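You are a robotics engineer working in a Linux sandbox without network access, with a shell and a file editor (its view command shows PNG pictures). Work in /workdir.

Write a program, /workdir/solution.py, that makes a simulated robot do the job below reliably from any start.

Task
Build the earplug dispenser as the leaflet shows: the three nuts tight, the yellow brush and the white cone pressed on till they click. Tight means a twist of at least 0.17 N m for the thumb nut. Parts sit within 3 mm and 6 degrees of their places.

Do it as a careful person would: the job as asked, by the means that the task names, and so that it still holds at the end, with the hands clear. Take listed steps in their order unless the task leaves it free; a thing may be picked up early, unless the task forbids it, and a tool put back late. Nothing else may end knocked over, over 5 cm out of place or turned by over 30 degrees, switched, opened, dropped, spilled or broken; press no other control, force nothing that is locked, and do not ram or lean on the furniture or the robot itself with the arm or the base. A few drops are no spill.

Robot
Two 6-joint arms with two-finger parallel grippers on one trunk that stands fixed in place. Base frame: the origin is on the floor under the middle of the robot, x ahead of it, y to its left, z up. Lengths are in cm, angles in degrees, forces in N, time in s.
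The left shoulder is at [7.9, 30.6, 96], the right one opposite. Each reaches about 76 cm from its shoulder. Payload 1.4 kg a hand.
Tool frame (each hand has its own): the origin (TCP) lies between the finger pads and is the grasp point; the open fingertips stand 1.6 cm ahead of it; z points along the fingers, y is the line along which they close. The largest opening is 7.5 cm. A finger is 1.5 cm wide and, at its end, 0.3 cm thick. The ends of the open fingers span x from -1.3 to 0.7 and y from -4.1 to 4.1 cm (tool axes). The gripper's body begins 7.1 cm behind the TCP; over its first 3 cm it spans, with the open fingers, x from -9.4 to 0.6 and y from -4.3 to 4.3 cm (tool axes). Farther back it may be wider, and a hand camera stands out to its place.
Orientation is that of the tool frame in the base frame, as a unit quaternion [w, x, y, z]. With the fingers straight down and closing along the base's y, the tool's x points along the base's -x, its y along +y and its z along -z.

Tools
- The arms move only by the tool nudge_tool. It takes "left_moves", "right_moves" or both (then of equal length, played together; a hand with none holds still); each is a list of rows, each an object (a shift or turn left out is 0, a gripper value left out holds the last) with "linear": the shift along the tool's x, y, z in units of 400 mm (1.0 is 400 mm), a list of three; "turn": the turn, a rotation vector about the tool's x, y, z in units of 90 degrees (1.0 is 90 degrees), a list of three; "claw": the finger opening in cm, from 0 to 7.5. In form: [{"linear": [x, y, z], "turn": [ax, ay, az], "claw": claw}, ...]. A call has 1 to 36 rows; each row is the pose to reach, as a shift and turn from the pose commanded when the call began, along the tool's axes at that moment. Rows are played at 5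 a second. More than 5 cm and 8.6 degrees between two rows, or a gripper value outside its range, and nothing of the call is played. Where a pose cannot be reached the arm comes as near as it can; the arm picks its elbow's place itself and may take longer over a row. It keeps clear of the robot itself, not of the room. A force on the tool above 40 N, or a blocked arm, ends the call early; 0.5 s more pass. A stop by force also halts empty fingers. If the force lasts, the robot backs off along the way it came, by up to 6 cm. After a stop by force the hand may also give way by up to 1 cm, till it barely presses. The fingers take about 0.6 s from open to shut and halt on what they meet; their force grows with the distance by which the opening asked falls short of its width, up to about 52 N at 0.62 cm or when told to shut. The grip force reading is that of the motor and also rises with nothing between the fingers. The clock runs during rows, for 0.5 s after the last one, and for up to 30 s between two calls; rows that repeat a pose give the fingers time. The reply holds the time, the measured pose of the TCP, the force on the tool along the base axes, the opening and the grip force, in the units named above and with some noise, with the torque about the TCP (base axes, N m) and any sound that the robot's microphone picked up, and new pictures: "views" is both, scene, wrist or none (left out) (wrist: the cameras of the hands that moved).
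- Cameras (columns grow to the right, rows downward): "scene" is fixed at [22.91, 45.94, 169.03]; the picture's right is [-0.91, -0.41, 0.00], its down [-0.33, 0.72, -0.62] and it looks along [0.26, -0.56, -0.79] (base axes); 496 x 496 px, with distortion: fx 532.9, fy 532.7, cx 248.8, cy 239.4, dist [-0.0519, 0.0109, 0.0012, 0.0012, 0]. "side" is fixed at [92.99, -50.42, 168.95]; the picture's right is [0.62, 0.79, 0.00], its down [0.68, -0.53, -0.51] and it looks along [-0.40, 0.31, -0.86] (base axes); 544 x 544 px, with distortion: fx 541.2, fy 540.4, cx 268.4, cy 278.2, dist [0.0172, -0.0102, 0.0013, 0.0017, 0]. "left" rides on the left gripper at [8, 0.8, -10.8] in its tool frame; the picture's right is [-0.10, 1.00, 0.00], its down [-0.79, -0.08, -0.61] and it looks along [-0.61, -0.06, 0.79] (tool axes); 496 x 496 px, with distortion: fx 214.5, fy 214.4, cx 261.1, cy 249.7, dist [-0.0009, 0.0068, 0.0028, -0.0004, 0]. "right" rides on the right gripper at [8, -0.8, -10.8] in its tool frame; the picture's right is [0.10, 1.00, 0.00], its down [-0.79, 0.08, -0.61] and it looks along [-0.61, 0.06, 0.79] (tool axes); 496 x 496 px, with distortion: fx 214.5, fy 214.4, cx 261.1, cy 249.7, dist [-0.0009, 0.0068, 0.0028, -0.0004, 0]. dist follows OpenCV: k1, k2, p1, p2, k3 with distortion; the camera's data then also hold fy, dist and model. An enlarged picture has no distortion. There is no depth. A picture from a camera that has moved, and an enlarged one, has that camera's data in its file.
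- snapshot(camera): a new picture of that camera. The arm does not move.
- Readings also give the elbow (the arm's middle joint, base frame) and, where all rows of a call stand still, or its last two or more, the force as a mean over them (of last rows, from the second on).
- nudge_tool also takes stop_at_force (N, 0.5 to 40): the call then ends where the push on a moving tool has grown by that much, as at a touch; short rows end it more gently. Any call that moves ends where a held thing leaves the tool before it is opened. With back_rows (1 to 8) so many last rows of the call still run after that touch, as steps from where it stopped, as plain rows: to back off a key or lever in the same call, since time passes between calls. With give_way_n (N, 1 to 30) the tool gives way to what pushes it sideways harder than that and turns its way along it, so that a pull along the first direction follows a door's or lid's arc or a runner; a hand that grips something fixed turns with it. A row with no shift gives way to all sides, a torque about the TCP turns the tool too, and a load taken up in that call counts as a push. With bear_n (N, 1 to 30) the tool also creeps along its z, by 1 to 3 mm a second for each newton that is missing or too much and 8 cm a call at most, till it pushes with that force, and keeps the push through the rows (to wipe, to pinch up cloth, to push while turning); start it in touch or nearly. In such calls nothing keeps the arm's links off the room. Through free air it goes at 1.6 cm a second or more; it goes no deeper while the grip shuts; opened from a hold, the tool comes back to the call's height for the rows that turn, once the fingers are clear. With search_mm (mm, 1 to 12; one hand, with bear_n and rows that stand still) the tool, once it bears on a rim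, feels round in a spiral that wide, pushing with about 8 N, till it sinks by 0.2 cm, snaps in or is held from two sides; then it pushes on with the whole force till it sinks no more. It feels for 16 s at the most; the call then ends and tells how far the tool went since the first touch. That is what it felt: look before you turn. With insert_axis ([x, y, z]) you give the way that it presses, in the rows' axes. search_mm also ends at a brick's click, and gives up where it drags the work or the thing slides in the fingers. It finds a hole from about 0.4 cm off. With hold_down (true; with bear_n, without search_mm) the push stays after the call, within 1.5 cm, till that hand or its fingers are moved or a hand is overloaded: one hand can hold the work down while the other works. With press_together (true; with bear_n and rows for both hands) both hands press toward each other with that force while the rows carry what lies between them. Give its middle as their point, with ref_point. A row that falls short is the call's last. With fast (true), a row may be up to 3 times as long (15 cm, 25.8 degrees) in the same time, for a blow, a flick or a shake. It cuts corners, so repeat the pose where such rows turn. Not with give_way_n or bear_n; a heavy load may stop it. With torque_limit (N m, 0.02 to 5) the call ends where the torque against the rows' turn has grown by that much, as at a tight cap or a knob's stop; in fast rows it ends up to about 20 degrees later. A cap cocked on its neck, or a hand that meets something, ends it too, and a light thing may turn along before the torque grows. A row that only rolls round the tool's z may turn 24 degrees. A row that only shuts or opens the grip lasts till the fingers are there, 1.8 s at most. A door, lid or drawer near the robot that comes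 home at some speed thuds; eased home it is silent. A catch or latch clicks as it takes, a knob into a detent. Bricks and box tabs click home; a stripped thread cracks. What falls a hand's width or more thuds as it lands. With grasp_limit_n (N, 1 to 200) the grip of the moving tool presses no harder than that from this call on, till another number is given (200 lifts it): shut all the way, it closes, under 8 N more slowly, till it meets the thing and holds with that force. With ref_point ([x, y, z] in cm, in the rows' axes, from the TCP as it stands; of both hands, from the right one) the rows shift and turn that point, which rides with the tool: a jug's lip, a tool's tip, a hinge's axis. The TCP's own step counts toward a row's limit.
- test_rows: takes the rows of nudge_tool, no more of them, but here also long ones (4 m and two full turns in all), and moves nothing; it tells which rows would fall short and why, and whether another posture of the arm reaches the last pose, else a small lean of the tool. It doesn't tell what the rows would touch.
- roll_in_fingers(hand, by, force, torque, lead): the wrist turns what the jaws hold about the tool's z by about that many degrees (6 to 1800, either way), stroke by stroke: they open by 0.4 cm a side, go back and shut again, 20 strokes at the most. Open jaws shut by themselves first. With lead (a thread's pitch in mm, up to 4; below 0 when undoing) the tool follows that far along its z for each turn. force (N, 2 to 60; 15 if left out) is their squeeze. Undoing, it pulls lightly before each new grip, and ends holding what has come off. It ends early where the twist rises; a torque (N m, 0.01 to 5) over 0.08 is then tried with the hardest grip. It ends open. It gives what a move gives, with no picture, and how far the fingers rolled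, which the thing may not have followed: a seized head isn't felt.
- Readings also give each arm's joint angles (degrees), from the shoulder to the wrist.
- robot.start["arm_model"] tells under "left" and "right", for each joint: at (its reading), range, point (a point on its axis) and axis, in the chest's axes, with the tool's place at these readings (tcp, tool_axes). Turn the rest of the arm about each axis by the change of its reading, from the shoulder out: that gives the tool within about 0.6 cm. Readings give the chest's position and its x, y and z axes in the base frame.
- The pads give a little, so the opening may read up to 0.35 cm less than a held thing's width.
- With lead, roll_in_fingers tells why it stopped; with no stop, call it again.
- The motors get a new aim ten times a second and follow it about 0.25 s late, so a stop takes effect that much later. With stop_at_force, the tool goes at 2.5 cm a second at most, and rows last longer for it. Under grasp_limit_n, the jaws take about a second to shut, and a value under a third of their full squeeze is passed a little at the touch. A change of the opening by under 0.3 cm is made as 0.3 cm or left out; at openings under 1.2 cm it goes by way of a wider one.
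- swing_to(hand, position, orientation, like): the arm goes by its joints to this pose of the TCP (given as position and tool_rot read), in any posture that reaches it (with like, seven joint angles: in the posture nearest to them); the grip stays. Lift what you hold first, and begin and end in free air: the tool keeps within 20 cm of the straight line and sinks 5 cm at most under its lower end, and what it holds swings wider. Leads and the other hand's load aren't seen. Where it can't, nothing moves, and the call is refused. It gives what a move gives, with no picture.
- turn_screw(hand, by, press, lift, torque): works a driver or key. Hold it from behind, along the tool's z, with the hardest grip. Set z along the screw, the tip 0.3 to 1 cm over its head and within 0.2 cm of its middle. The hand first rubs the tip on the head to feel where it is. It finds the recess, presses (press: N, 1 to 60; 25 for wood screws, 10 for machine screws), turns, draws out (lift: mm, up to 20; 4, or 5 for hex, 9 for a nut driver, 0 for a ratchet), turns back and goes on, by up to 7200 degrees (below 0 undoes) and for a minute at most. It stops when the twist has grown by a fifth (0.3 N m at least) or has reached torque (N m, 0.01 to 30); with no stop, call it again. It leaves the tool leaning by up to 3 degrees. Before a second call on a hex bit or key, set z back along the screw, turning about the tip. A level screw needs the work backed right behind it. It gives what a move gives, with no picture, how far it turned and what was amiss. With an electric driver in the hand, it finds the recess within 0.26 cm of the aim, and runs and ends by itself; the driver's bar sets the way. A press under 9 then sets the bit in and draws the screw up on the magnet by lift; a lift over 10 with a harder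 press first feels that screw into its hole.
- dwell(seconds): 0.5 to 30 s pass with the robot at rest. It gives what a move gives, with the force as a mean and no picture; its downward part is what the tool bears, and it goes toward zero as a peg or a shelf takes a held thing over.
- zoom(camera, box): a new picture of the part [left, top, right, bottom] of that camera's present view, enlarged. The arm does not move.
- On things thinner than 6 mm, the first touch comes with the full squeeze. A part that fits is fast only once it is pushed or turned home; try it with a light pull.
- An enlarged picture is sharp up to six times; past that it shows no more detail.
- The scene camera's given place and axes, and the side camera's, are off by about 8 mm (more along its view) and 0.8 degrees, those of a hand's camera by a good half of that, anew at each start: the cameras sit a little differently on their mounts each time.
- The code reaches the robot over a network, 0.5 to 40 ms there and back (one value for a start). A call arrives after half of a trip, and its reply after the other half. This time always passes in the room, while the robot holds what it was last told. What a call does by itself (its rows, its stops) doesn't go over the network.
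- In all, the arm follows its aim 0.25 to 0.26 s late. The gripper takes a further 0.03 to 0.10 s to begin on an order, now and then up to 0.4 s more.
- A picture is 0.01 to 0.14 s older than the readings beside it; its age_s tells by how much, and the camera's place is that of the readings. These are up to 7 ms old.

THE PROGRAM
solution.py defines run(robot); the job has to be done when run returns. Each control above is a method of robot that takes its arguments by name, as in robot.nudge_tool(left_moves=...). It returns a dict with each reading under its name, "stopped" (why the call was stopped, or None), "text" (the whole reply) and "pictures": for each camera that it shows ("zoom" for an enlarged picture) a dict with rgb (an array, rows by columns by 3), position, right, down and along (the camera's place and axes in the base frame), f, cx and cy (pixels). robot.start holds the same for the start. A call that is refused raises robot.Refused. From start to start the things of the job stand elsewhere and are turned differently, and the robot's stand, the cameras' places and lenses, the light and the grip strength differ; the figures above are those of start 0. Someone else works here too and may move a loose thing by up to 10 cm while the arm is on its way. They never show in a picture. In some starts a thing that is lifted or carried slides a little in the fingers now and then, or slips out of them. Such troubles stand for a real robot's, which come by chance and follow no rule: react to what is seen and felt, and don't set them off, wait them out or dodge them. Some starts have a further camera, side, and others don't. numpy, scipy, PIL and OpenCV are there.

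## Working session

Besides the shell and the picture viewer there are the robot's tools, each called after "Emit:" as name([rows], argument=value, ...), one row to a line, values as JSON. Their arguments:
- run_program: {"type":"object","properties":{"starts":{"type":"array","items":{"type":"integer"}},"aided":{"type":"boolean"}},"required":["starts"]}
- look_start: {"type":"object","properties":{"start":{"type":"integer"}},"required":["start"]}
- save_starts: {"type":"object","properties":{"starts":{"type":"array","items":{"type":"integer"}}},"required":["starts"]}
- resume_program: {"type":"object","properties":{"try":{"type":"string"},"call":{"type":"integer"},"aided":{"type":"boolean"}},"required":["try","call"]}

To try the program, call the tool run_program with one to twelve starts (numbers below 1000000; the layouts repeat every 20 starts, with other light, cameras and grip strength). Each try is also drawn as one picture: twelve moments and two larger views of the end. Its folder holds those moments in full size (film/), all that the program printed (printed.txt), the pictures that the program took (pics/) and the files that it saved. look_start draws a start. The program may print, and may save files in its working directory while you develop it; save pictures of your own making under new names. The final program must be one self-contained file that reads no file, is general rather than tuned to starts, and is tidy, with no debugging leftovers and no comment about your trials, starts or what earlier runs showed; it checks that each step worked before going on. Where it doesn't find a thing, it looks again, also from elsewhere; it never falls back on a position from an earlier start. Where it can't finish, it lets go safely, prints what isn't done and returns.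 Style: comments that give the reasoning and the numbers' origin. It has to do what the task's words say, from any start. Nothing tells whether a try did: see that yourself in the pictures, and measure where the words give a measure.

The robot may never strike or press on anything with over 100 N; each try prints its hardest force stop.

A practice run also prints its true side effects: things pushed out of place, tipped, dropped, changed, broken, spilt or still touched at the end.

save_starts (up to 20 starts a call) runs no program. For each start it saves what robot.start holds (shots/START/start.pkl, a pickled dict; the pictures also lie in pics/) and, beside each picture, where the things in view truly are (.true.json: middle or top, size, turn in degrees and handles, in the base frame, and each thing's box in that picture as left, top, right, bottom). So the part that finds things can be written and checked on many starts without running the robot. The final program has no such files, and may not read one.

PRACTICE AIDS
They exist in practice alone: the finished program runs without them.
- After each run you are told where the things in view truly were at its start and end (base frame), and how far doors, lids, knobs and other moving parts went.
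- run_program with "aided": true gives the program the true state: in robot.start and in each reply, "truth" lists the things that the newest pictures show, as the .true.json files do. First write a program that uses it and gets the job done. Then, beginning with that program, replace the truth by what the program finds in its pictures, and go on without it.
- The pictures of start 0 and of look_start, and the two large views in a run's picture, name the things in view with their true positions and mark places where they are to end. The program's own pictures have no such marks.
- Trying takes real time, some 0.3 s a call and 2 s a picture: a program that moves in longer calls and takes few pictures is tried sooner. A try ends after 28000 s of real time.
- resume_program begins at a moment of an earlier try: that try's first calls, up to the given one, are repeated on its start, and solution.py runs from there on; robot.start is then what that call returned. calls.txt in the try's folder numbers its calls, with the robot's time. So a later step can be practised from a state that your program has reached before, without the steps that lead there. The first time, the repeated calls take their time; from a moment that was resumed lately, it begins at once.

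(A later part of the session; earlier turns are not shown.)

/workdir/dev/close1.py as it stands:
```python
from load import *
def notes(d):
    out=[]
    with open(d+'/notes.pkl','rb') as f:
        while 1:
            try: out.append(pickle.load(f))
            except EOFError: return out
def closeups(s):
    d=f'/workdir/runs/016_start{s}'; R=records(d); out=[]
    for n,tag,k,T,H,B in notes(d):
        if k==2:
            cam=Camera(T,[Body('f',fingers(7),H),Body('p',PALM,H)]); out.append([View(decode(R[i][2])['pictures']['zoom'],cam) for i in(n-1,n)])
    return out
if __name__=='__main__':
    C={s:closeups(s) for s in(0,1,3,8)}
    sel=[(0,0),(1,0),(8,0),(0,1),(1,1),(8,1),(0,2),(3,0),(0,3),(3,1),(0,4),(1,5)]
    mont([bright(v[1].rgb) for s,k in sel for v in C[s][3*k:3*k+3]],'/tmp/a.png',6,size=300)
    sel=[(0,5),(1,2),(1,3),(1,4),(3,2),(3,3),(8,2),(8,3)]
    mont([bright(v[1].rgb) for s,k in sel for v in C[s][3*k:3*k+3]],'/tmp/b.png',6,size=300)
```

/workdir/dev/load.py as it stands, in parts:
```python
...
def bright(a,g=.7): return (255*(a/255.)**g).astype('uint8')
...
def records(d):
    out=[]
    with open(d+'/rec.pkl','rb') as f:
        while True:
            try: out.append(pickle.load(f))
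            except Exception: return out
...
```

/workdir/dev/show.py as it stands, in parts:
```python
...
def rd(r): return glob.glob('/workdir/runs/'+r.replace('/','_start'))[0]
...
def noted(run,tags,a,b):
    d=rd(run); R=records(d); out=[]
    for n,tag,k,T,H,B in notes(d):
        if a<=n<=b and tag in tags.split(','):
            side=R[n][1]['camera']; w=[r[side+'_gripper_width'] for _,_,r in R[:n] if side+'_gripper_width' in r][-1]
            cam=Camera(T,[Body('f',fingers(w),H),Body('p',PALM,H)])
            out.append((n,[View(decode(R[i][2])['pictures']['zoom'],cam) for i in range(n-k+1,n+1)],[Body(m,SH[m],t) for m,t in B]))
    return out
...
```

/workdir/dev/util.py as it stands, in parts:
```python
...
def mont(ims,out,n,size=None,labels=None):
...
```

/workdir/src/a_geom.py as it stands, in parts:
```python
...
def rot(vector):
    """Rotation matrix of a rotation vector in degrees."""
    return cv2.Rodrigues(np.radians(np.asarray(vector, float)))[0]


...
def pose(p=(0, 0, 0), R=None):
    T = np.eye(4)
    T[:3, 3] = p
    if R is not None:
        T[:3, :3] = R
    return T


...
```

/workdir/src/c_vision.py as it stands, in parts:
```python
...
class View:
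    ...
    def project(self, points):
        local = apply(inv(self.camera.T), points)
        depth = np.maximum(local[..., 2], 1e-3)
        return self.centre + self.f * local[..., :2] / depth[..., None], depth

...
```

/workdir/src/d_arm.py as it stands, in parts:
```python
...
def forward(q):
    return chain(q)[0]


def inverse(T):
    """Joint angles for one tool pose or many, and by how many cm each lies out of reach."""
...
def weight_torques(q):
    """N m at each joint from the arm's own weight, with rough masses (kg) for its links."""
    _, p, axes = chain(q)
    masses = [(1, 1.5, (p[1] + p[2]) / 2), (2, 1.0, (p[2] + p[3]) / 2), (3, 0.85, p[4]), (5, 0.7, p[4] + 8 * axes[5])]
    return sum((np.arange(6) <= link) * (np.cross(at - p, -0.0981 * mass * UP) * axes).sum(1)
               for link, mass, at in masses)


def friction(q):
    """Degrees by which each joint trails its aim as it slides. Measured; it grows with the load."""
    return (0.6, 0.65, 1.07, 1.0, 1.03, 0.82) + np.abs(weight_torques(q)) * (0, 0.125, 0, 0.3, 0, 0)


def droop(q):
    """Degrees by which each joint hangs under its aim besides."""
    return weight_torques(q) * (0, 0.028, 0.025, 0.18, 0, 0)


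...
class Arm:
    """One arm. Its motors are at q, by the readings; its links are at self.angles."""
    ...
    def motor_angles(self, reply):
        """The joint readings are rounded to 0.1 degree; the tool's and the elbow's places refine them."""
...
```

Emit:
resume_program(try="017_start8", call=443, aided=true)

```text
start 8: the program ran to its end; ended at 1014 s after 209 calls; force stops 0; side effects: none; picture: runs/025_start8/film.png
truly, at the start (base frame, cm): catch cup middle [46.5, 3.0, 76.4], turned -90.0 degrees; long sleeve middle [60.1, 31.1, 76.2], turned -108.0 degrees; long sleeve middle [50.6, 31.5, 76.2], turned -86.0 degrees; long sleeve middle [40.0, 17.7, 76.2], turned 73.0 degrees; axle plate middle [62.6, 7.0, 77.1], turned -90.0 degrees; glide ring middle [54.0, 20.5, 76.2], turned -90.0 degrees; dosing wheel middle [65.0, 20.0, 77.5], turned -90.0 degrees; short sleeve middle [50.5, -25.5, 76.6], turned -90.0 degrees; short sleeve middle [50.5, -30.5, 76.6], turned -90.0 degrees; short sleeve middle [50.5, -35.5, 76.6], turned -90.0 degrees; collar plate middle [62.6, -30.5, 76.0], turned -90.0 degrees; hopper tube middle [69.8, -44.5, 79.1], turned -90.0 degrees; hopper lid middle [55.0, -44.5, 76.6], turned -90.0 degrees; sign card middle [45.0, -6.5, 77.2], turned -90.0 degrees; thumb nut middle [42.3, -21.4, 75.9], turned -150.0 degrees; thumb nut middle [43.6, -28.7, 75.9], turned -13.0 degrees
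truly, at the end (base frame, cm): catch cup middle [58.2, -12.1, 77.2], turned -111.0 degrees; long sleeve middle [58.8, -5.8, 78.1], turned -137.0 degrees; long sleeve middle [58.8, -18.2, 78.1], turned -150.0 degrees; long sleeve middle [67.6, -12.1, 78.1], turned 32.0 degrees; axle plate middle [62.5, -12.0, 82.3], turned -90.0 degrees; dosing wheel middle [60.9, -12.0, 83.9], turned -90.0 degrees; short sleeve middle [67.6, -12.0, 82.4], turned -79.0 degrees; short sleeve middle [58.8, -5.8, 82.4], turned -65.0 degrees; short sleeve middle [58.8, -18.3, 82.4], turned -74.0 degrees; collar plate middle [62.5, -12.1, 84.7], turned -90.0 degrees; hopper tube middle [61.0, -12.0, 88.4], turned -48.0 degrees; hopper lid middle [61.0, -12.0, 93.1], turned -56.0 degrees; sign card middle [52.9, -6.2, 78.9], turned -87.0 degrees; thumb nut middle [42.3, -21.4, 75.9], turned -150.0 degrees; thumb nut middle [43.6, -28.7, 75.9], turned -13.0 degrees; thumb nut middle [44.8, -35.5, 75.9], turned -90.0 degrees
 real 689 {'nudge_tool': (144, 577), 'zoom': (62, 79), 'swing_to': (3, 12)}
```

```bash
cd /workdir; rm -rf runs/*/pics; grep -v " look \| settle [0-3] " runs/025_start8/log.txt | cut -c1-230
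```

```text
0 LEG brush right 7.95 True 686.90
3 refit brush 0.59 [-15.89 -4.95 0.02] 0.00
6 refit brush 0.38 [-15.77 -4.9 0.01] 0.00
10 took brush right 1.12 53.00 [-0.09 -0.04 -0.03 -0.38 -0.13 -0.26]
14 held brush 0.56 0.40 -0.10 [-0.17 0. -0.13] [-0.11 2.5 0.1 ]
19 settle 4 1.26
21 held brush 0.60 0.54 -0.08 [-0.17 0.01 -0.13] [-0.06 3.36 0.06]
21 sink [0.08 0.02 0.47] [0.3, -0.3, -0.2]
22 sink [ 0.08 -0.01 -0.52] [-1.6, 0.6, 0.8]
24 held brush 0.51 0.44 -0.15 [-0.18 0.01 -0.15] [ 0.39 7.31 -0.37]
24 engaged [ 0.1 -0.01 -0.45]
25 press 9 [ 1.26 -2.38 8.72] [-1.8, -2.0, 2.0] []
26 press 14 [ 1.24 -2.38 8.72] [1.7, 0.3, 4.4] []
27 press 20 [ 1.3 -2.36 8.6 ] [-0.6, -0.4, 2.6] ['heard: snap']
28 press 26 [ 1.31 -2.36 8.59] [-0.1, -0.8, 3.6] []
30 press 31 [ 1.36 -2.37 8.67] [-2.2, 0.1, 0.6] ['stops so far: 1', 'stopped in row 9 (right hand): the arm was blocked; the commanded pose is now the measured one']
35 confirm brush 0.62 [ 0.08 -0.05 -0.02] [-1.12 0.81 0. ]
35 SAVED
35 LEG cone right 2.39 True 741.40
38 refit cone 0.62 [-17.07 -35.32 -0.03] 0.03
41 refit cone 0.67 [-17.13 -35.31 0.03] 0.02
45 took cone right 2.87 53.10 [-0.11 0. 0.04 0.06 -0.01 0.07]
49 held cone 0.62 0.56 0.20 [-0.15 -0. 0.08] [-0.05 -0.26 0.06]
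53 held cone 0.56 0.51 0.18 [-0.13 -0. 0.07] [ 0.03 -0.94 0.01]
55 sink [ 0.03 -0.02 0.37] [0.7, 0.0, -0.5]
56 sink [-0.02 -0.06 -0.26] [-2.9, -0.7, -0.3]
57 sink [-0.07 -0.04 -0.4 ] [-1.6, -0.2, 1.7]
58 sink [-0.11 -0.05 -0.82] [-2.0, -0.4, 0.7]
60 held cone 0.54 0.49 0.17 [-0.12 -0. 0.06] [ 0.15 0.72 -0.09]
60 engaged [-0.01 -0.02 -0.69]
61 press 9 [-0.21 -0.09 10.35] [-1.7, -1.0, 1.7] ['stops so far: 1']
62 press 14 [-0.16 0.01 10.3 ] [-2.5, -1.3, 0.7] ['stops so far: 1']
63 press 20 [-0.09 0.04 10.3 ] [-3.2, -1.7, 2.2] ['stops so far: 1']
64 press 26 [ 0.01 0.02 10.16] [-2.6, -2.2, 3.5] ['heard: snap', 'stops so far: 1']
66 press 31 [ 0.05 0.01 10.25] [0.2, 1.3, 4.5] ['stops so far: 2', 'stopped in row 10 (right hand): the arm was blocked; the commanded pose is now the measured one']
71 confirm cone 0.53 [-0. 0.1 -0.05] [-0.07 -0.21 0.38]
71 SAVED
71 LEG card left 2.35 True 802.50
75 refit card 0.62 [-15.76 5.17 0.02] 0.13
78 refit card 0.75 [-16.03 5.35 -0.04] 0.09
84 took card left 0.20 52.90 [-0.03 0.1 -0.08 0.01 -0.16 0.1 ]
88 held card 0.64 0.60 0.07 [-0.11 -0.02 0.01] [ 0.15 -0.25 0.23]
99 settle 10 4.54
101 held card 0.63 0.58 0.09 [-0.12 -0.02 0.04] [0.16 0.13 0.15]
111 settle 10 6.45
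111 sink [ 0.56 -0.05 0.93] [3.0, -2.1, -0.1]
114 held card 0.63 0.58 0.08 [-0.11 -0.02 0.03] [0.1 0.43 0.18]
121 settle 7 1.33
121 sink [0.12 0.14 0.35] [2.4, -2.7, -1.1]
122 sink [ 0.02 0.25 -0.13] [0.7, -0.2, 1.3]
123 sink [-0.05 0.26 -0.26] [-1.8, 0.6, 3.2]
125 held card 0.55 0.51 -0.03 [-0.01 -0.01 -0.04] [0.09 1.1 0.18]
125 engaged [ 0.02 0.36 -0.16]
126 press 9 [-8.09 5.76 1.68] [0.1, -0.9, 3.8] ['stops so far: 2']
127 press 14 [-8.06 5.81 1.67] [2.2, -0.9, 4.4] ['stops so far: 2']
128 press 20 [-8.08 5.81 1.66] [-2.5, 1.6, 2.3] ['stops so far: 2']
129 press 26 [-8.08 5.8 1.64] [2.6, -0.4, 4.3] ['stops so far: 2']
131 press 31 [-8.21 5.67 1.71] [-3.5, 2.4, 2.9] ['stops so far: 3', 'stopped in row 9 (left hand): the arm was blocked; the commanded pose is now the measured one']
136 confirm card 0.55 [-0.09 -0.01 0.3 ] [ 0.79 -0.09 0.81]
136 TROUBLE the card does not sit at its place
136 LEG tube right 0.13 True 901.60
140 refit tube 0.65 [ 8.9 -32.57 -0.05] 0.23
143 refit tube 0.66 [ 8.79 -32.49 0.04] 0.08
148 took tube right 0.41 53.10 [ 0.13 0.05 0.07 -0.28 0.13 -0.21]
152 held tube 0.61 0.56 -0.05 [ 0.01 0.04 -0.07] [-0.38 -0.56 0.55]
157 held tube 0.62 0.57 -0.03 [ 0.01 0.04 -0.05] [-0.02 -0.15 0.03]
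165 settle 8 1.61
165 sink [ 0.12 -0.01 0.52] [-1.4, 0.1, -1.4]
166 sink [-0.02 -0.05 -0.64] [-1.0, 0.0, -0.9]
168 held tube 0.59 0.52 0.00 [-0.01 0.03 -0.01] [-0.29 -0.3 0.42]
168 engaged [ 0.02 -0.01 -0.63]
168 down 0.57 [ 0.01 -0. 0.57 -1.34 0.79 1.1 ] [-1.0, 0.0, -0.9]
169 down 0.08 [ 0.04 0.18 0.08 -0.28 -0.11 0.52] [1.1, -0.2, -0.5]
173 confirm tube 0.55 [0.01 0.02 0.01] [ 0.19 -0.02 -0. ]
173 SAVED
173 LEG lid right 0.00 True 960.00
176 refit lid 0.74 [ -5.97 -32.54 -0.06] 0.04
179 refit lid 0.73 [ -5.98 -32.52 0.01] 0.02
182 took lid right 2.04 53.10 [ 0.08 -0.01 -0.02 -0.08 -0.18 0.12]
186 held lid 0.64 0.59 0.11 [-0.13 0.01 0.05] [ 0.01 0.18 -0.01]
197 settle 10 1.75
199 held lid 0.63 0.58 0.09 [-0.12 0.01 0.03] [ 0.01 0.17 -0.02]
201 sink [ 0.05 -0.01 0.54] [0.6, -0.5, -0.3]
202 sink [ 0. -0.09 -0.52] [-0.2, -0.3, -0.2]
204 held lid 0.61 0.56 0.08 [-0.1 0.01 0.02] [ 0.06 0.44 -0.07]
204 engaged [-0.04 -0.05 -0.56]
204 down 0.24 [-0.01 -0.01 0.24 -0.95 1.31 -0.12] [-0.2, -0.3, -0.2]
205 down 0.07 [ 0.11 0.07 0.07 -0.03 -0.41 -0.06] [1.9, 1.1, 0.1]
209 confirm lid 0.67 [ 0.14 0.07 -0.01] [-0.04 0.2 0. ]
209 SAVED
```

View /workdir/runs/025_start8/film.png

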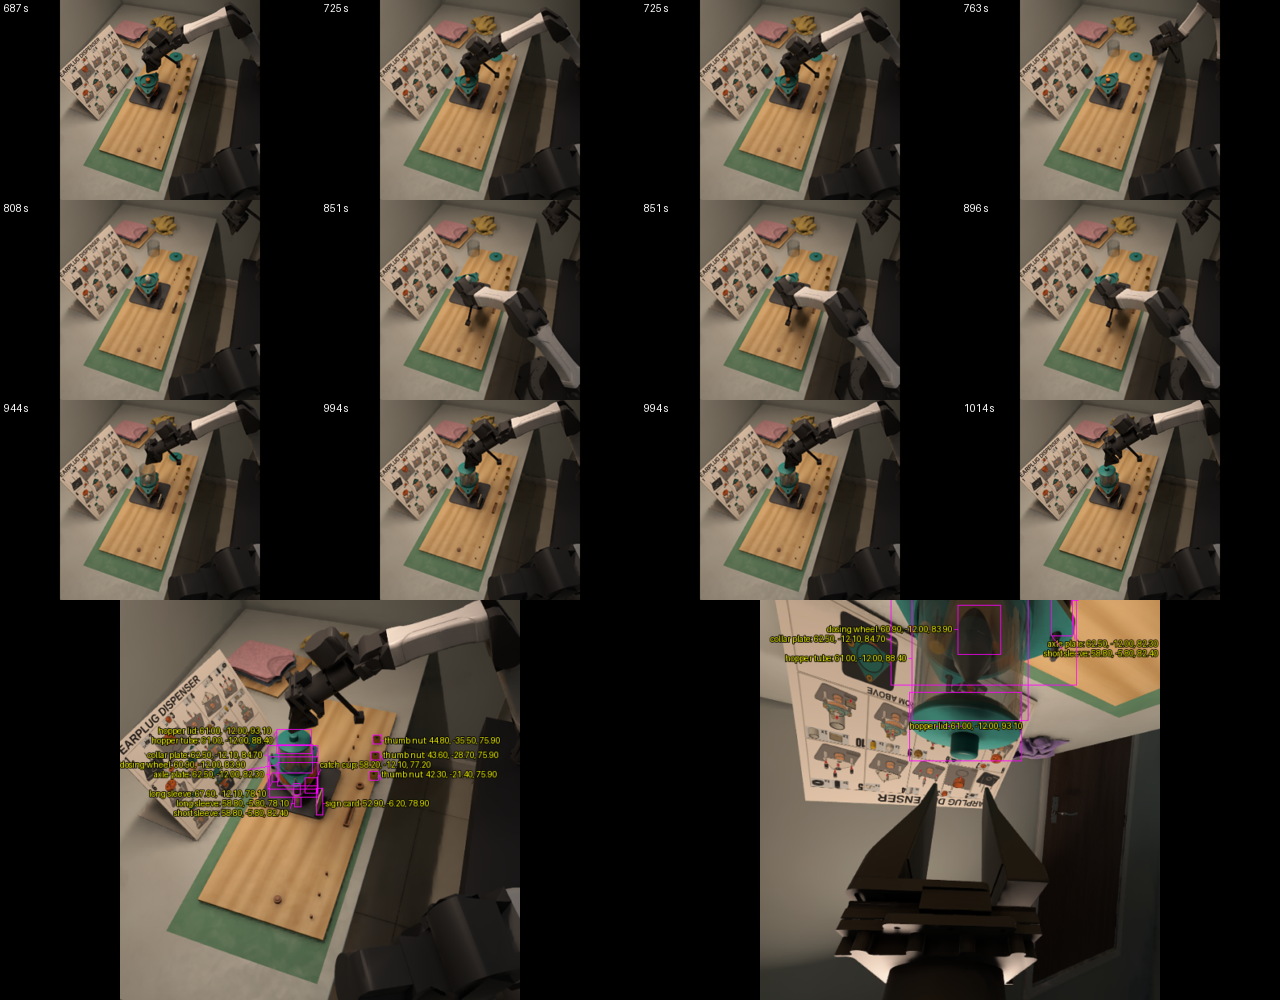

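```bash
cd /workdir/dev && timeout 100 python show.py 025/8 held,confirm 85 140 && sed -n 74,131p ../runs/023_start8/log.txt | grep -v " look " | cut -c1-150
```

```text
104 LEG card left 2.47 True 850.20
108 refit card 0.54 [-15.73 5.17 0. ] 0.06
111 refit card 0.76 [-16.03 5.35 -0.05] 0.13
112 settle 0 0.60
118 settle 5 1.21
119 took card left 0.20 53.40 [-0.04 0.03 -0.08 -0.28 0.36 0.4 ]
123 held card 0.68 0.62 0.06 [-0.11 -0.02 0. ] [ 0.15 -0.08 0.21]
130 settle 6 1.44
132 held card 0.63 0.58 0.08 [-0.12 -0.02 0.02] [ 0.14 -0.2 0.15]
135 settle 3 1.10
135 sink [ 0.15 -0.09 0.62] [2.8, -0.4, 0.1]
136 sink [-0.13 -0.05 -0.13] [-1.2, 0.5, 1.2]
137 sink [-0.09 0.05 -0.27] [-2.6, 0.7, 3.6]
138 sink [-0.01 0.08 -0.28] [-0.5, -0.8, 4.4]
139 sink [-0.02 0.08 -0.27] [-1.2, 1.1, 4.8]
140 sink [-0.01 0.06 -0.28] [-4.2, 1.8, 4.3]
141 sink [-0.01 0.05 -0.27] [-3.0, 1.4, 3.5]
145 held card 0.62 0.58 0.06 [-0.11 -0.02 0.01] [ 0.15 -0.1 0.17]
155 settle 10 1.32
155 sink [0.07 0.13 0.3 ] [4.8, -2.1, 0.1]
156 sink [-0.24 -0.04 -0.1 ] [1.9, -0.7, 0.6]
157 sink [-0.24 -0.02 -0.28] [2.3, -0.4, 3.9]
158 sink [-0.1 0.11 -0.3 ] [-1.6, 0.4, 4.8]
159 sink [-0.14 0.01 -0.29] [-4.2, 0.8, 4.6]
160 sink [-0.08 0.05 -0.26] [-3.3, 2.9, 4.7]
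161 sink [-0.05 0.05 -0.24] [-1.6, 1.1, 4.3]
165 held card 0.63 0.58 0.06 [-0.12 -0.02 -0. ] [ 0.16 -0.34 0.2 ]
176 settle 10 3.25
176 sink [ 0.23 -0.15 0.91] [4.0, -1.6, -0.5]
177 sink [-0.02 -0.06 0.25] [1.0, -1.0, -0.5]
178 sink [-0.28 0.01 -0.06] [0.4, -0.9, 0.4]
179 sink [-0.34 0.01 -0.23] [-0.4, 1.0, 3.6]
180 sink [-0.25 0.05 -0.22] [1.0, -0.8, 5.4]
181 sink [-0.17 0.14 -0.29] [-2.1, 1.0, 3.7]
182 sink [-0.13 0.08 -0.28] [0.4, 0.2, 5.2]
186 held card 0.63 0.58 0.06 [-0.12 -0.02 0. ] [0.14 0.04 0.33]
196 settle 10 3.13
196 sink [0.13 0.43 0.32] [4.0, -1.6, -0.9]
197 sink [ 0.04 0.57 -0.14] [-3.8, 1.7, 0.8]
200 held card 0.67 0.62 0.06 [-0.1 -0.02 0. ] [0.14 0.35 0.21]
211 settle 10 3.42
211 sink [0.32 0.1 0.81] [-1.0, 0.0, 0.0]
212 sink [ 0.06 0.33 -0.17] [-0.3, -0.1, 1.2]
213 sink [-0.06 0.22 -0.26] [-0.4, 0.8, 4.1]
214 sink [-0.01 0.25 -0.26] [0.6, 1.0, 4.8]
215 sink [-0.02 0.26 -0.26] [-0.2, 0.6, 4.9]
216 sink [-0.09 0.16 -0.25] [0.7, 0.2, 5.7]
217 sink [-0.08 0.16 -0.26] [-0.7, 0.9, 4.8]
219 TROUBLE the card would not go in
Traceback (most recent call last):
```

View /tmp/a.png

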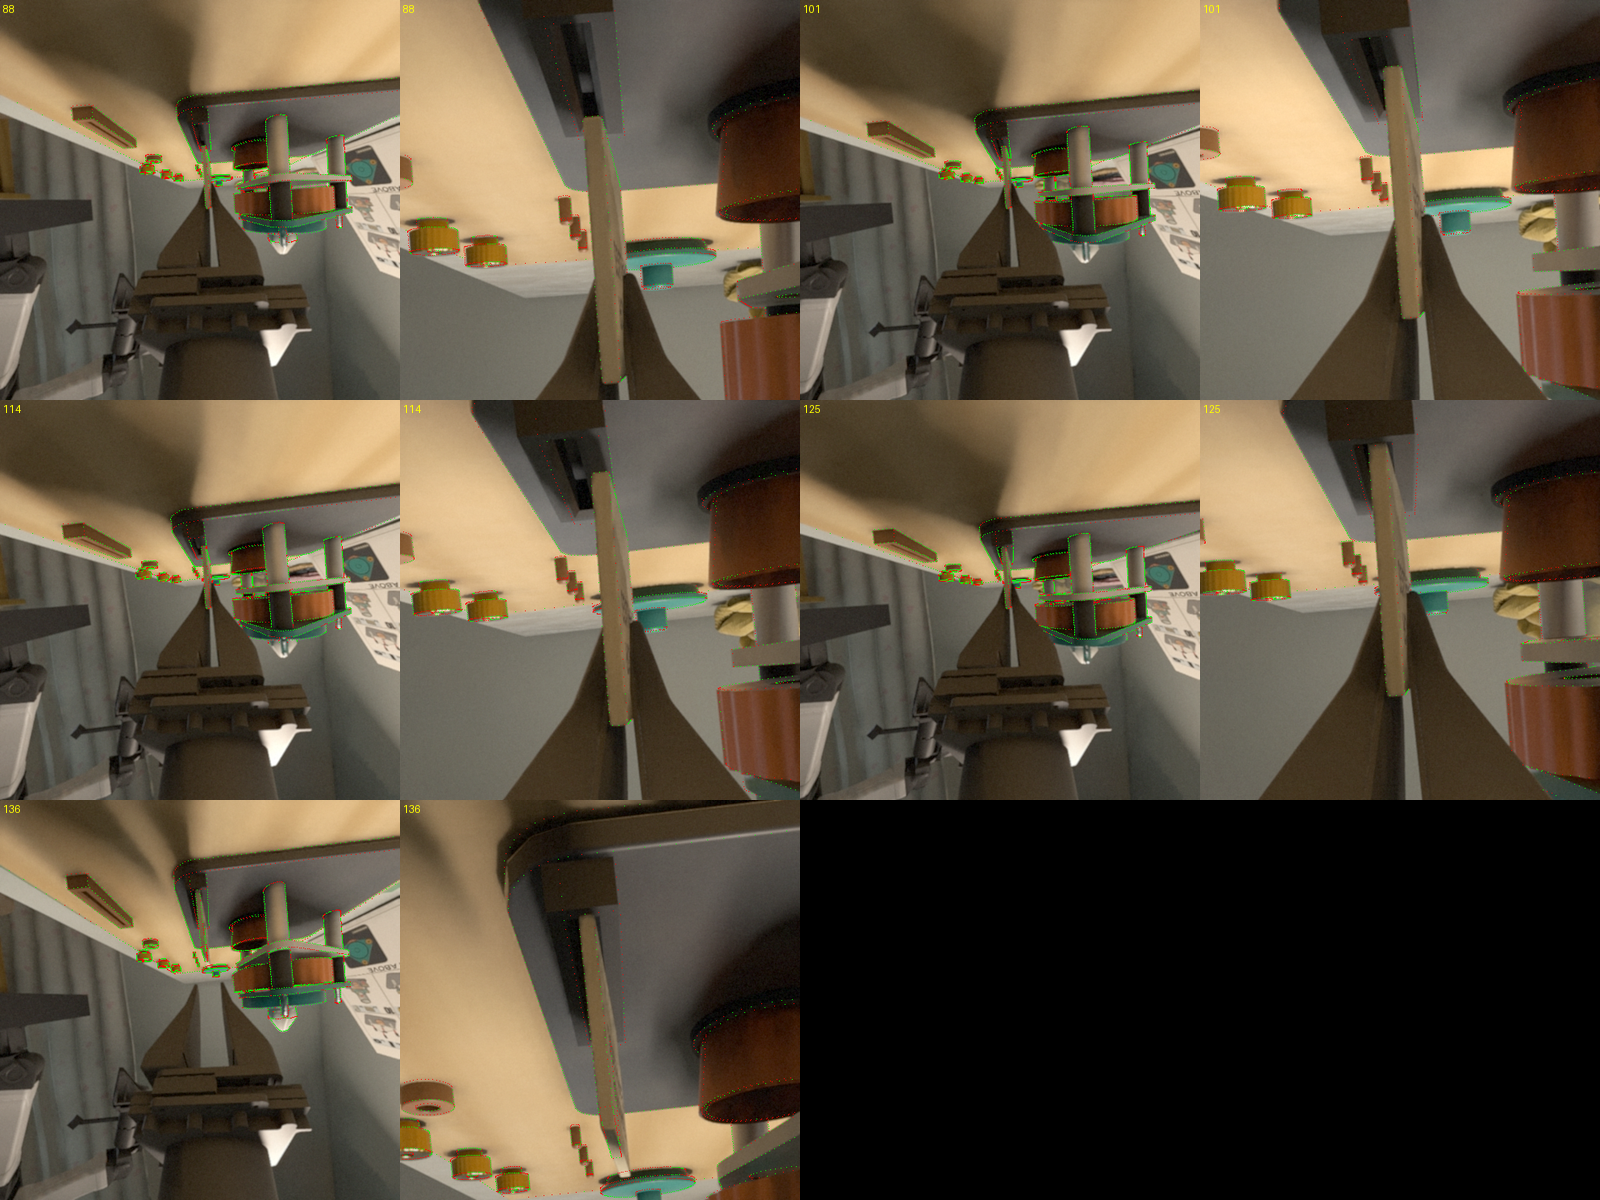

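```bash
cd /workdir/dev && cat > /tmp/s.py <<'EOF'
from show import *
I=[]
for run,a,b in(('025/8',88,88),('025/8',114,114),('025/8',136,136),('023/8',123,123)):
    for n,V,B in noted(run,'held,confirm',a,b):
        v=V[1]; c=v.project(np.array([-8.1,5.5,1.5]))[0].astype(int); y=max(c[1]-100,0); x=max(c[0]-100,0)
        I.append(cv2.resize(bright(v.rgb[y:y+200,x:x+200],.45),None,fx=3,fy=3,interpolation=cv2.INTER_CUBIC))
for n,V,B in noted('025/8','refit',75,78): I.append(cv2.resize(bright(V[0].rgb,.6),(600,600)))
mont(I,'/tmp/a.png',3)
EOF
PYTHONPATH=. timeout 100 python /tmp/s.py; python - <<'EOF'
import json,glob
for f in glob.glob('/workdir/shots/0/pics/*scene*.true.json'):
    for t in json.load(open(f)):
        if 'card' in str(t): print(t)
EOF
```

```text
Traceback (most recent call last):
  File "/tmp/s.py", line 1, in <module>
    from show import *
  File "/workdir/dev/show.py", line 2, in <module>
    from load import *
  File "/workdir/dev/load.py", line 6, in <module>
    exec(compile(open(_f).read(),_f,'exec'))
    ~~~~^^^^^^^^^^^^^^^^^^^^^^^^^^^^^^^^^^^^
  File "/workdir/src/a_geom.py", line 4, in <module>
    import cv2
ModuleNotFoundError: No module named 'cv2'
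```

View /tmp/a.png

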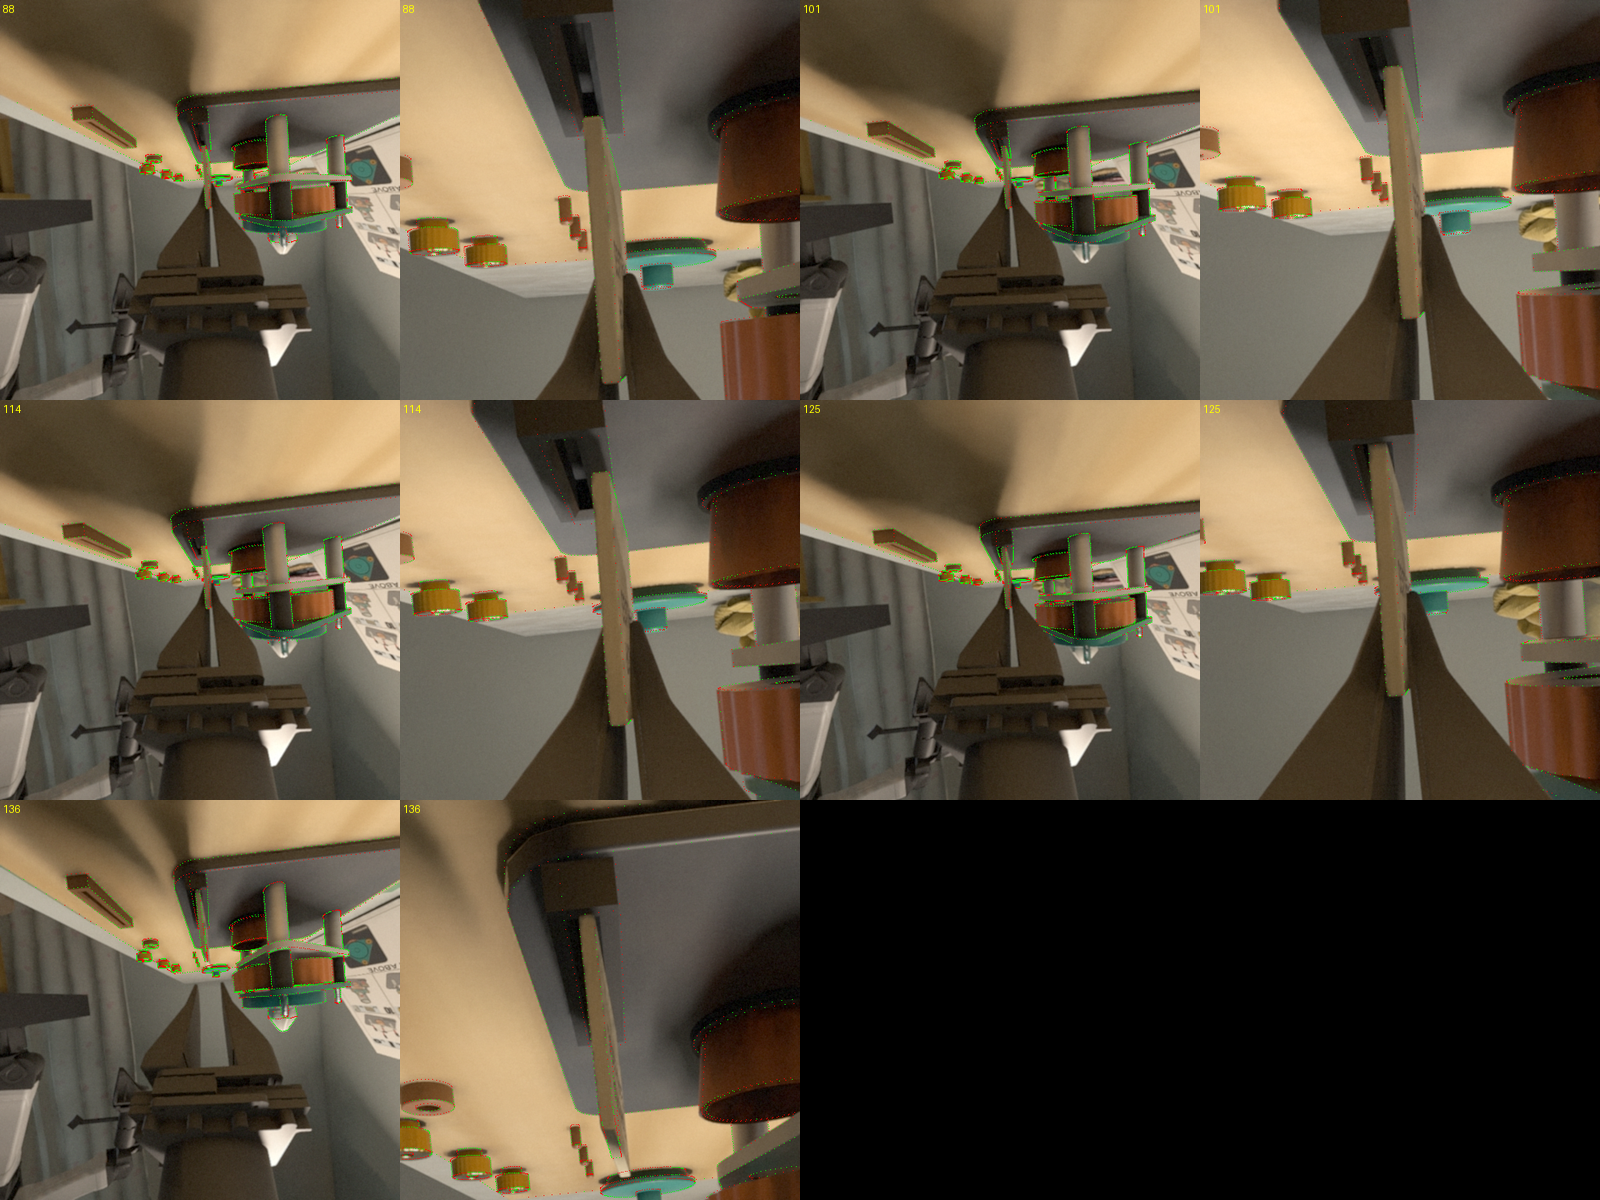

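```bash
cd /workdir/dev && cp /tmp/s.py s_.py && timeout 100 python s_.py; ls ../shots/0 ../shots/0/pics; python - <<'EOF'
import json,glob
for f in glob.glob('/workdir/shots/0/**/*scene*true.json',recursive=True):
    d=json.load(open(f)); print(type(d), list(d)[:8] if isinstance(d,dict) else '')
    for t in (d if isinstance(d,list) else sum([v for v in d.values() if isinstance(v,list)],[])):
        if 'card' in str(t): print(t)
EOF
```

```text
../shots/0:
pics
start.pkl

../shots/0/pics:
000_left.json
000_left.png
000_left.true.json
000_right.json
000_right.png
000_right.true.json
000_scene.json
000_scene.png
000_scene.true.json
000_side.json
000_side.png
000_side.true.json
<class 'dict'> ['time_s', 'things']
{'name': 'sign card', 'centre': [45.0, -6.5, 77.2], 'size': [5.6, 0.3, 4.2], 'yaw': -90.0, 'tilt': 0, 'foot_top_z': [75.1, 79.3], 'box': [252, 276, 265, 307]}
```

View /tmp/a.png

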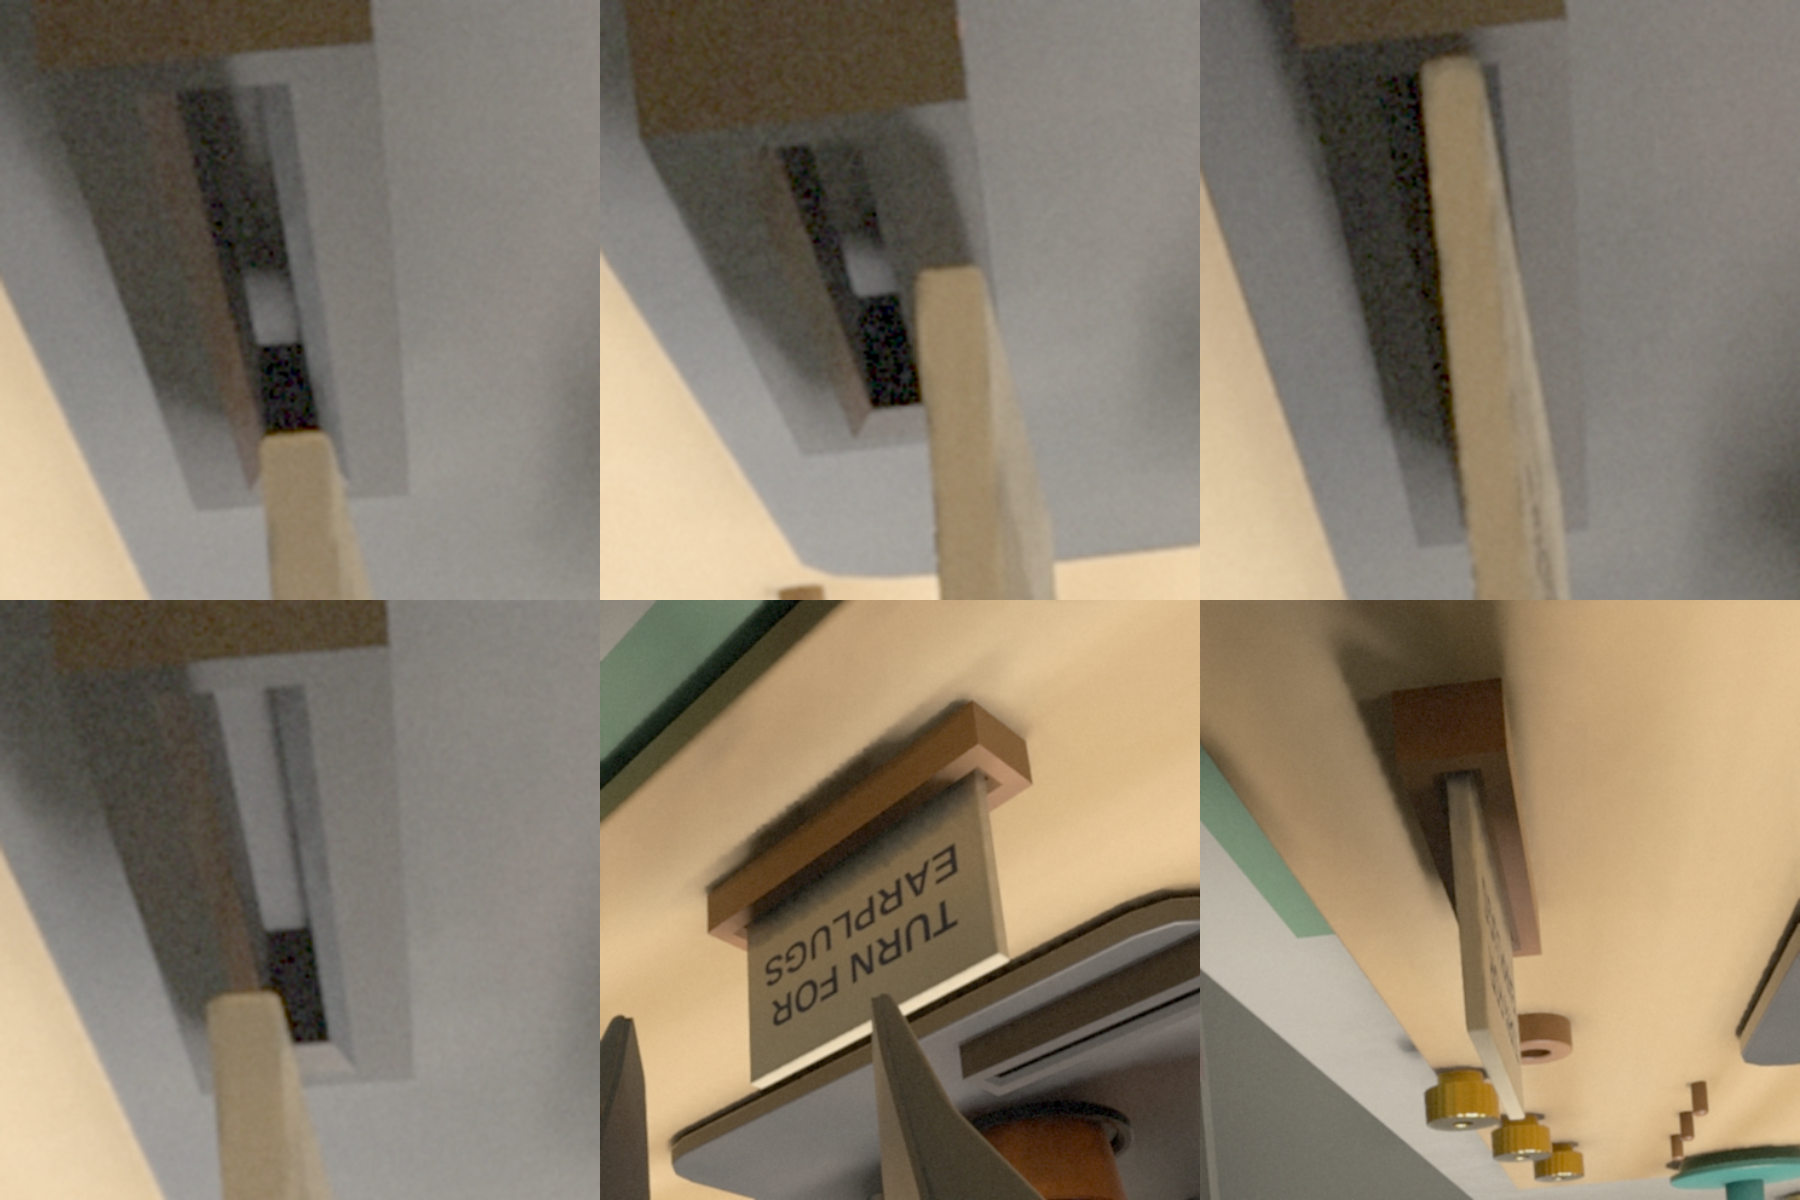

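```bash
cd /workdir/dev && cat lag1.py; cat > s_.py <<'EOF'
from show import *
R=records(rd('025/8')); d=pickle.load(open('/workdir/runs/017_start8/ck_443.pkl','rb'))
side='left'; A=Arm.__new__(Arm); A.side=side; a=[x for x in d['arms'] if x['side']==side][0]; aim=a['aim']; q0=a['q']
for i,(n,k,r) in enumerate(R):
    if n=='swing_to' and k['hand']==side: aim=q0; q0=A.motor_angles(r)
    if n=='nudge_tool' and side+'_moves' in k:
        T=forward(aim); aims=np.array([inverse(T@pose(np.array(m['linear'])*40,rot(np.array(m['turn'])*90)))[0] for m in k[side+'_moves']]); q=A.motor_angles(r)
        if 86<=i<=121: print(i,len(aims),'lead',aims[-2]-q0+droop(q0),'want',aims[-1]-q0+droop(q0),'got',q-q0)
        if i==90: print(q,friction(q),droop(q),weight_torques(q),inverse(forward(q))[1]+51)
        aim=aims[-1]; q0=q
EOF
timeout 100 python s_.py
```

```text
from show import *
def moves(d,ck=None):
    out=[]; A=Arm.__new__(Arm); aim={}; q={}
    for i,(n,k,r) in enumerate(records(d)):
        if 'right_elbow' not in r: continue
        for side in('right','left'):
            A.side=side; q1=A.motor_angles(r)
            if n=='start' or (n=='swing_to' and k['hand']==side): aim[side]=forward(q.get(side,q1))
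            if n=='start' and ck: aim[side]=forward(pickle.load(open(ck,'rb'))['arms'][side=='left']['aim'])
            M=k.get(side+'_moves')
            if M:
                T=np.array([aim[side]@pose(np.array(m['linear'])*40,rot(np.array(m['turn'])*90)) for m in M]); aim[side]=T[-1]; a,b=inverse(T)
                out.append(dict(i=i,side=side,q0=q[side],q1=q1,aims=a,beyond=b[-1],grip=r[side+'_grip_force'],r=r))
            q[side]=q1
    return out
if __name__=='__main__':
    D={d:moves(d) for d in sorted(glob.glob('/workdir/runs/017_*'))}; P=[]
    for small in(0,1):
      for j in range(6):
        S=[]
        for (d,M),c in zip(D.items(),'rgbk'):
            M=[m for m in M if len(m['aims'])>3 and abs(m['aims'][-2]-m['aims'][-1])[j]>.3 and (len(m['aims'])==4)==small and m['side']=='right' and abs(m['q1']-m['q0'])[j]>.1]
            S.append(([m['beyond'] if j in(0,4,5) else weight_torques(m['q1'])[j] for m in M],[np.clip((m['aims'][-2]-m['q1'])[j],-4,4) for m in M],c))
        P.append(plot(S,title=f'J{j+1} small={small}',w=300,h=330))
    mont(P,'/tmp/a.png',6)
86 17 lead [  4.38  16.53 -29.68  18.05  -1.28   3.29] want [  4.38  14.25 -30.75  19.31  -2.31   4.11] got [  4.46  14.26 -30.21  18.89  -1.59   3.5 ]
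89 7 lead [-0.75  4.25 -2.93  1.73 -1.73  2.35] want [-0.15  1.96 -1.86  0.48 -0.7   1.53] got [-0.13  1.65 -1.06  0.23  0.    1.4 ]
90 4 lead [ 0.   -0.04 -0.02 -0.06 -2.15  2.96] want [ 0.   -0.04 -0.02 -0.06 -1.12  2.14] got [ 0.09  0.01  0.27 -0.11 -0.61  1.8 ]
[-27.7   61.23 -28.7   24.01 -47.21  51.7 ] [0.6  2.29 1.07 1.25 1.03 0.82] [ 0.    0.37  0.14  0.15  0.   -0.  ] [ 0.   13.12  5.63  0.83  0.34 -0.  ] 47.24753464923044
91 4 lead [ 0.   -0.04 -0.02 -2.09 -1.59 -2.71] want [ 0.   -0.04 -0.02 -0.84 -0.56 -1.89] got [ 0.01  0.01 -0.01 -1.11 -0.19 -1.3 ]
92 4 lead [ 0.   -0.04 -0.02 -0.06 -1.23 -2.67] want [ 0.   -0.04 -0.02 -0.06 -0.2  -1.85] got [ 0.06 -0.02  0.08 -0.   -0.01 -1.6 ]
93 4 lead [ 0.   -0.04 -0.02 -0.06 -1.55  1.11] want [ 0.   -0.04 -0.02 -0.06 -0.52  0.29] got [ 0.04 -0.02  0.12  0.01 -0.02  0.1 ]
94 4 lead [ 0.   -0.04 -0.02 -0.06 -1.79  1.73] want [ 0.   -0.04 -0.02 -0.06 -0.76  0.91] got [-0.08  0.02  0.7  -0.1  -0.1   0.8 ]
95 4 lead [ 0.   -2.65 -0.03 -2.01 -0.05 -1.62] want [ 0.   -0.36 -0.03 -0.75 -0.05 -0.8 ] got [-0.12 -1.23  1.12 -1.08  0.02 -0.6 ]
96 4 lead [ 0.    2.59 -0.02 -2.05  1.57 -1.48] want [ 0.    0.31 -0.02 -0.79  0.54 -0.66] got [ 0.03  0.02  0.09 -1.22  0.6  -0.5 ]
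97 4 lead [ 0.    2.58 -0.02 -0.06 -0.05 -2.15] want [ 0.    0.29 -0.02 -0.06 -0.05 -1.33] got [ 0.12  0.56  0.01 -0.    0.01 -1.  ]
98 4 lead [ 0.   -0.04 -0.02 -0.06 -1.73  1.07] want [ 0.   -0.04 -0.02 -0.06 -0.7   0.25] got [-0.01 -0.   -0.02 -0.02 -0.2   0.5 ]
99 4 lead [ 0.   -0.04 -0.02 -0.06 -1.4  -1.34] want [ 0.   -0.04 -0.02 -0.06 -0.37 -0.52] got [ 0.05 -0.02 -0.01  0.    0.01  0.  ]
102 4 lead [ 0.   -2.56 -0.02 -0.06  1.19 -2.41] want [ 0.   -0.28 -0.02 -0.06  0.16 -1.59] got [ 0.   -0.94  0.23 -0.09  0.19 -1.3 ]
103 4 lead [ 0.    2.83 -0.02 -0.06 -0.05  0.95] want [ 0.    0.55 -0.02 -0.06 -0.05  0.13] got [ 0.04  0.68  0.52 -0.18 -0.01  0.3 ]
104 4 lead [ 0.   -2.56 -0.02 -0.06 -1.53  2.5 ] want [ 0.   -0.28 -0.02 -0.06 -0.5   1.68] got [-0.05 -0.69  0.05 -0.03 -0.    1.5 ]
105 4 lead [ 0.    2.61 -0.02 -0.06 -1.21  0.  ] want [ 0.    0.33 -0.02 -0.06 -0.18  0.  ] got [-0.08  0.02  0.01  0.02  0.   -0.  ]
106 4 lead [ 0.    2.5  -0.02 -0.06  1.31 -1.26] want [ 0.    0.22 -0.02 -0.06  0.28 -0.44] got [-0.02  0.    0.09 -0.01  0.6  -0.3 ]
107 4 lead [ 0.    2.43 -0.02 -0.06 -1.19  0.  ] want [ 0.    0.16 -0.02 -0.06 -0.16  0.  ] got [ 0.04 -0.    0.22  0.02  0.01  0.1 ]
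108 4 lead [ 0.   -0.04 -0.02 -0.06 -1.62  2.01] want [ 0.   -0.04 -0.02 -0.06 -0.59  1.19] got [ 0.03 -0.05  0.83 -0.09 -0.    1.2 ]
109 4 lead [ 0.   -0.04 -0.03 -2.61 -1.47 -2.68] want [ 0.   -0.04 -0.03 -1.35 -0.44 -1.86] got [ 0.06  0.03  0.6  -2.   -0.1  -1.4 ]
110 4 lead [ 0.   -2.59 -0.02 -0.06 -1.68 -1.19] want [ 0.   -0.32 -0.02 -0.06 -0.65 -0.37] got [ 0.04 -1.33  1.05 -0.13 -0.11 -0.2 ]
111 4 lead [ 0.    2.92 -0.02 -2.62 -1.54 -1.96] want [ 0.    0.65 -0.02 -1.35 -0.51 -1.14] got [ 0.04  0.11  0.33 -2.06 -0.01 -0.81]
112 5 lead [ 0.    2.57  1.2  -1.83 -0.05  0.  ] want [ 0.    0.3   0.13 -0.55 -0.05  0.  ] got [-0.03  0.32  0.29 -0.42  0.01  0.01]
115 4 lead [ 0.   -0.04 -0.02  1.92 -0.05 -1.72] want [ 0.   -0.04 -0.02  0.64 -0.05 -0.9 ] got [-0.02 -0.01 -0.01  0.79  0.02 -0.6 ]
116 4 lead [ 0.   -0.04 -0.02 -0.06 -0.05  0.  ] want [ 0.   -0.04 -0.02 -0.06 -0.05  0.  ] got [ 0.    0.   -0.01 -0.01  0.    0.  ]
117 4 lead [ 0.   -0.04 -0.02 -0.06 -0.05 -0.89] want [ 0.   -0.04 -0.02 -0.06 -0.05 -0.07] got [ 0.05 -0.01  0.04 -0.07 -0.04  0.09]
118 4 lead [ 0.   -0.04 -0.02 -0.06 -1.28  0.  ] want [ 0.   -0.04 -0.02 -0.06 -0.25  0.  ] got [-0.02  0.01 -0.02 -0.    0.02  0.  ]
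119 4 lead [ 0.   -0.04 -0.02 -0.06 -0.05 -1.23] want [ 0.   -0.04 -0.02 -0.06 -0.05 -0.41] got [-0.01 -0.05  0.06 -0.04  0.01 -0.09]
120 4 lead [ 0.   -0.04 -0.02 -0.06 -0.05 -1.09] want [ 0.   -0.04 -0.02 -0.06 -0.05 -0.27] got [ 0.05 -0.01  0.01  0.   -0.01 -0.  ]
121 4 lead [ 0.   -0.04 -0.02 -0.06 -1.36  0.97] want [ 0.   -0.04 -0.02 -0.06 -0.33  0.15] got [-0.05  0.    0.    0.01  0.    0.1 ]
```

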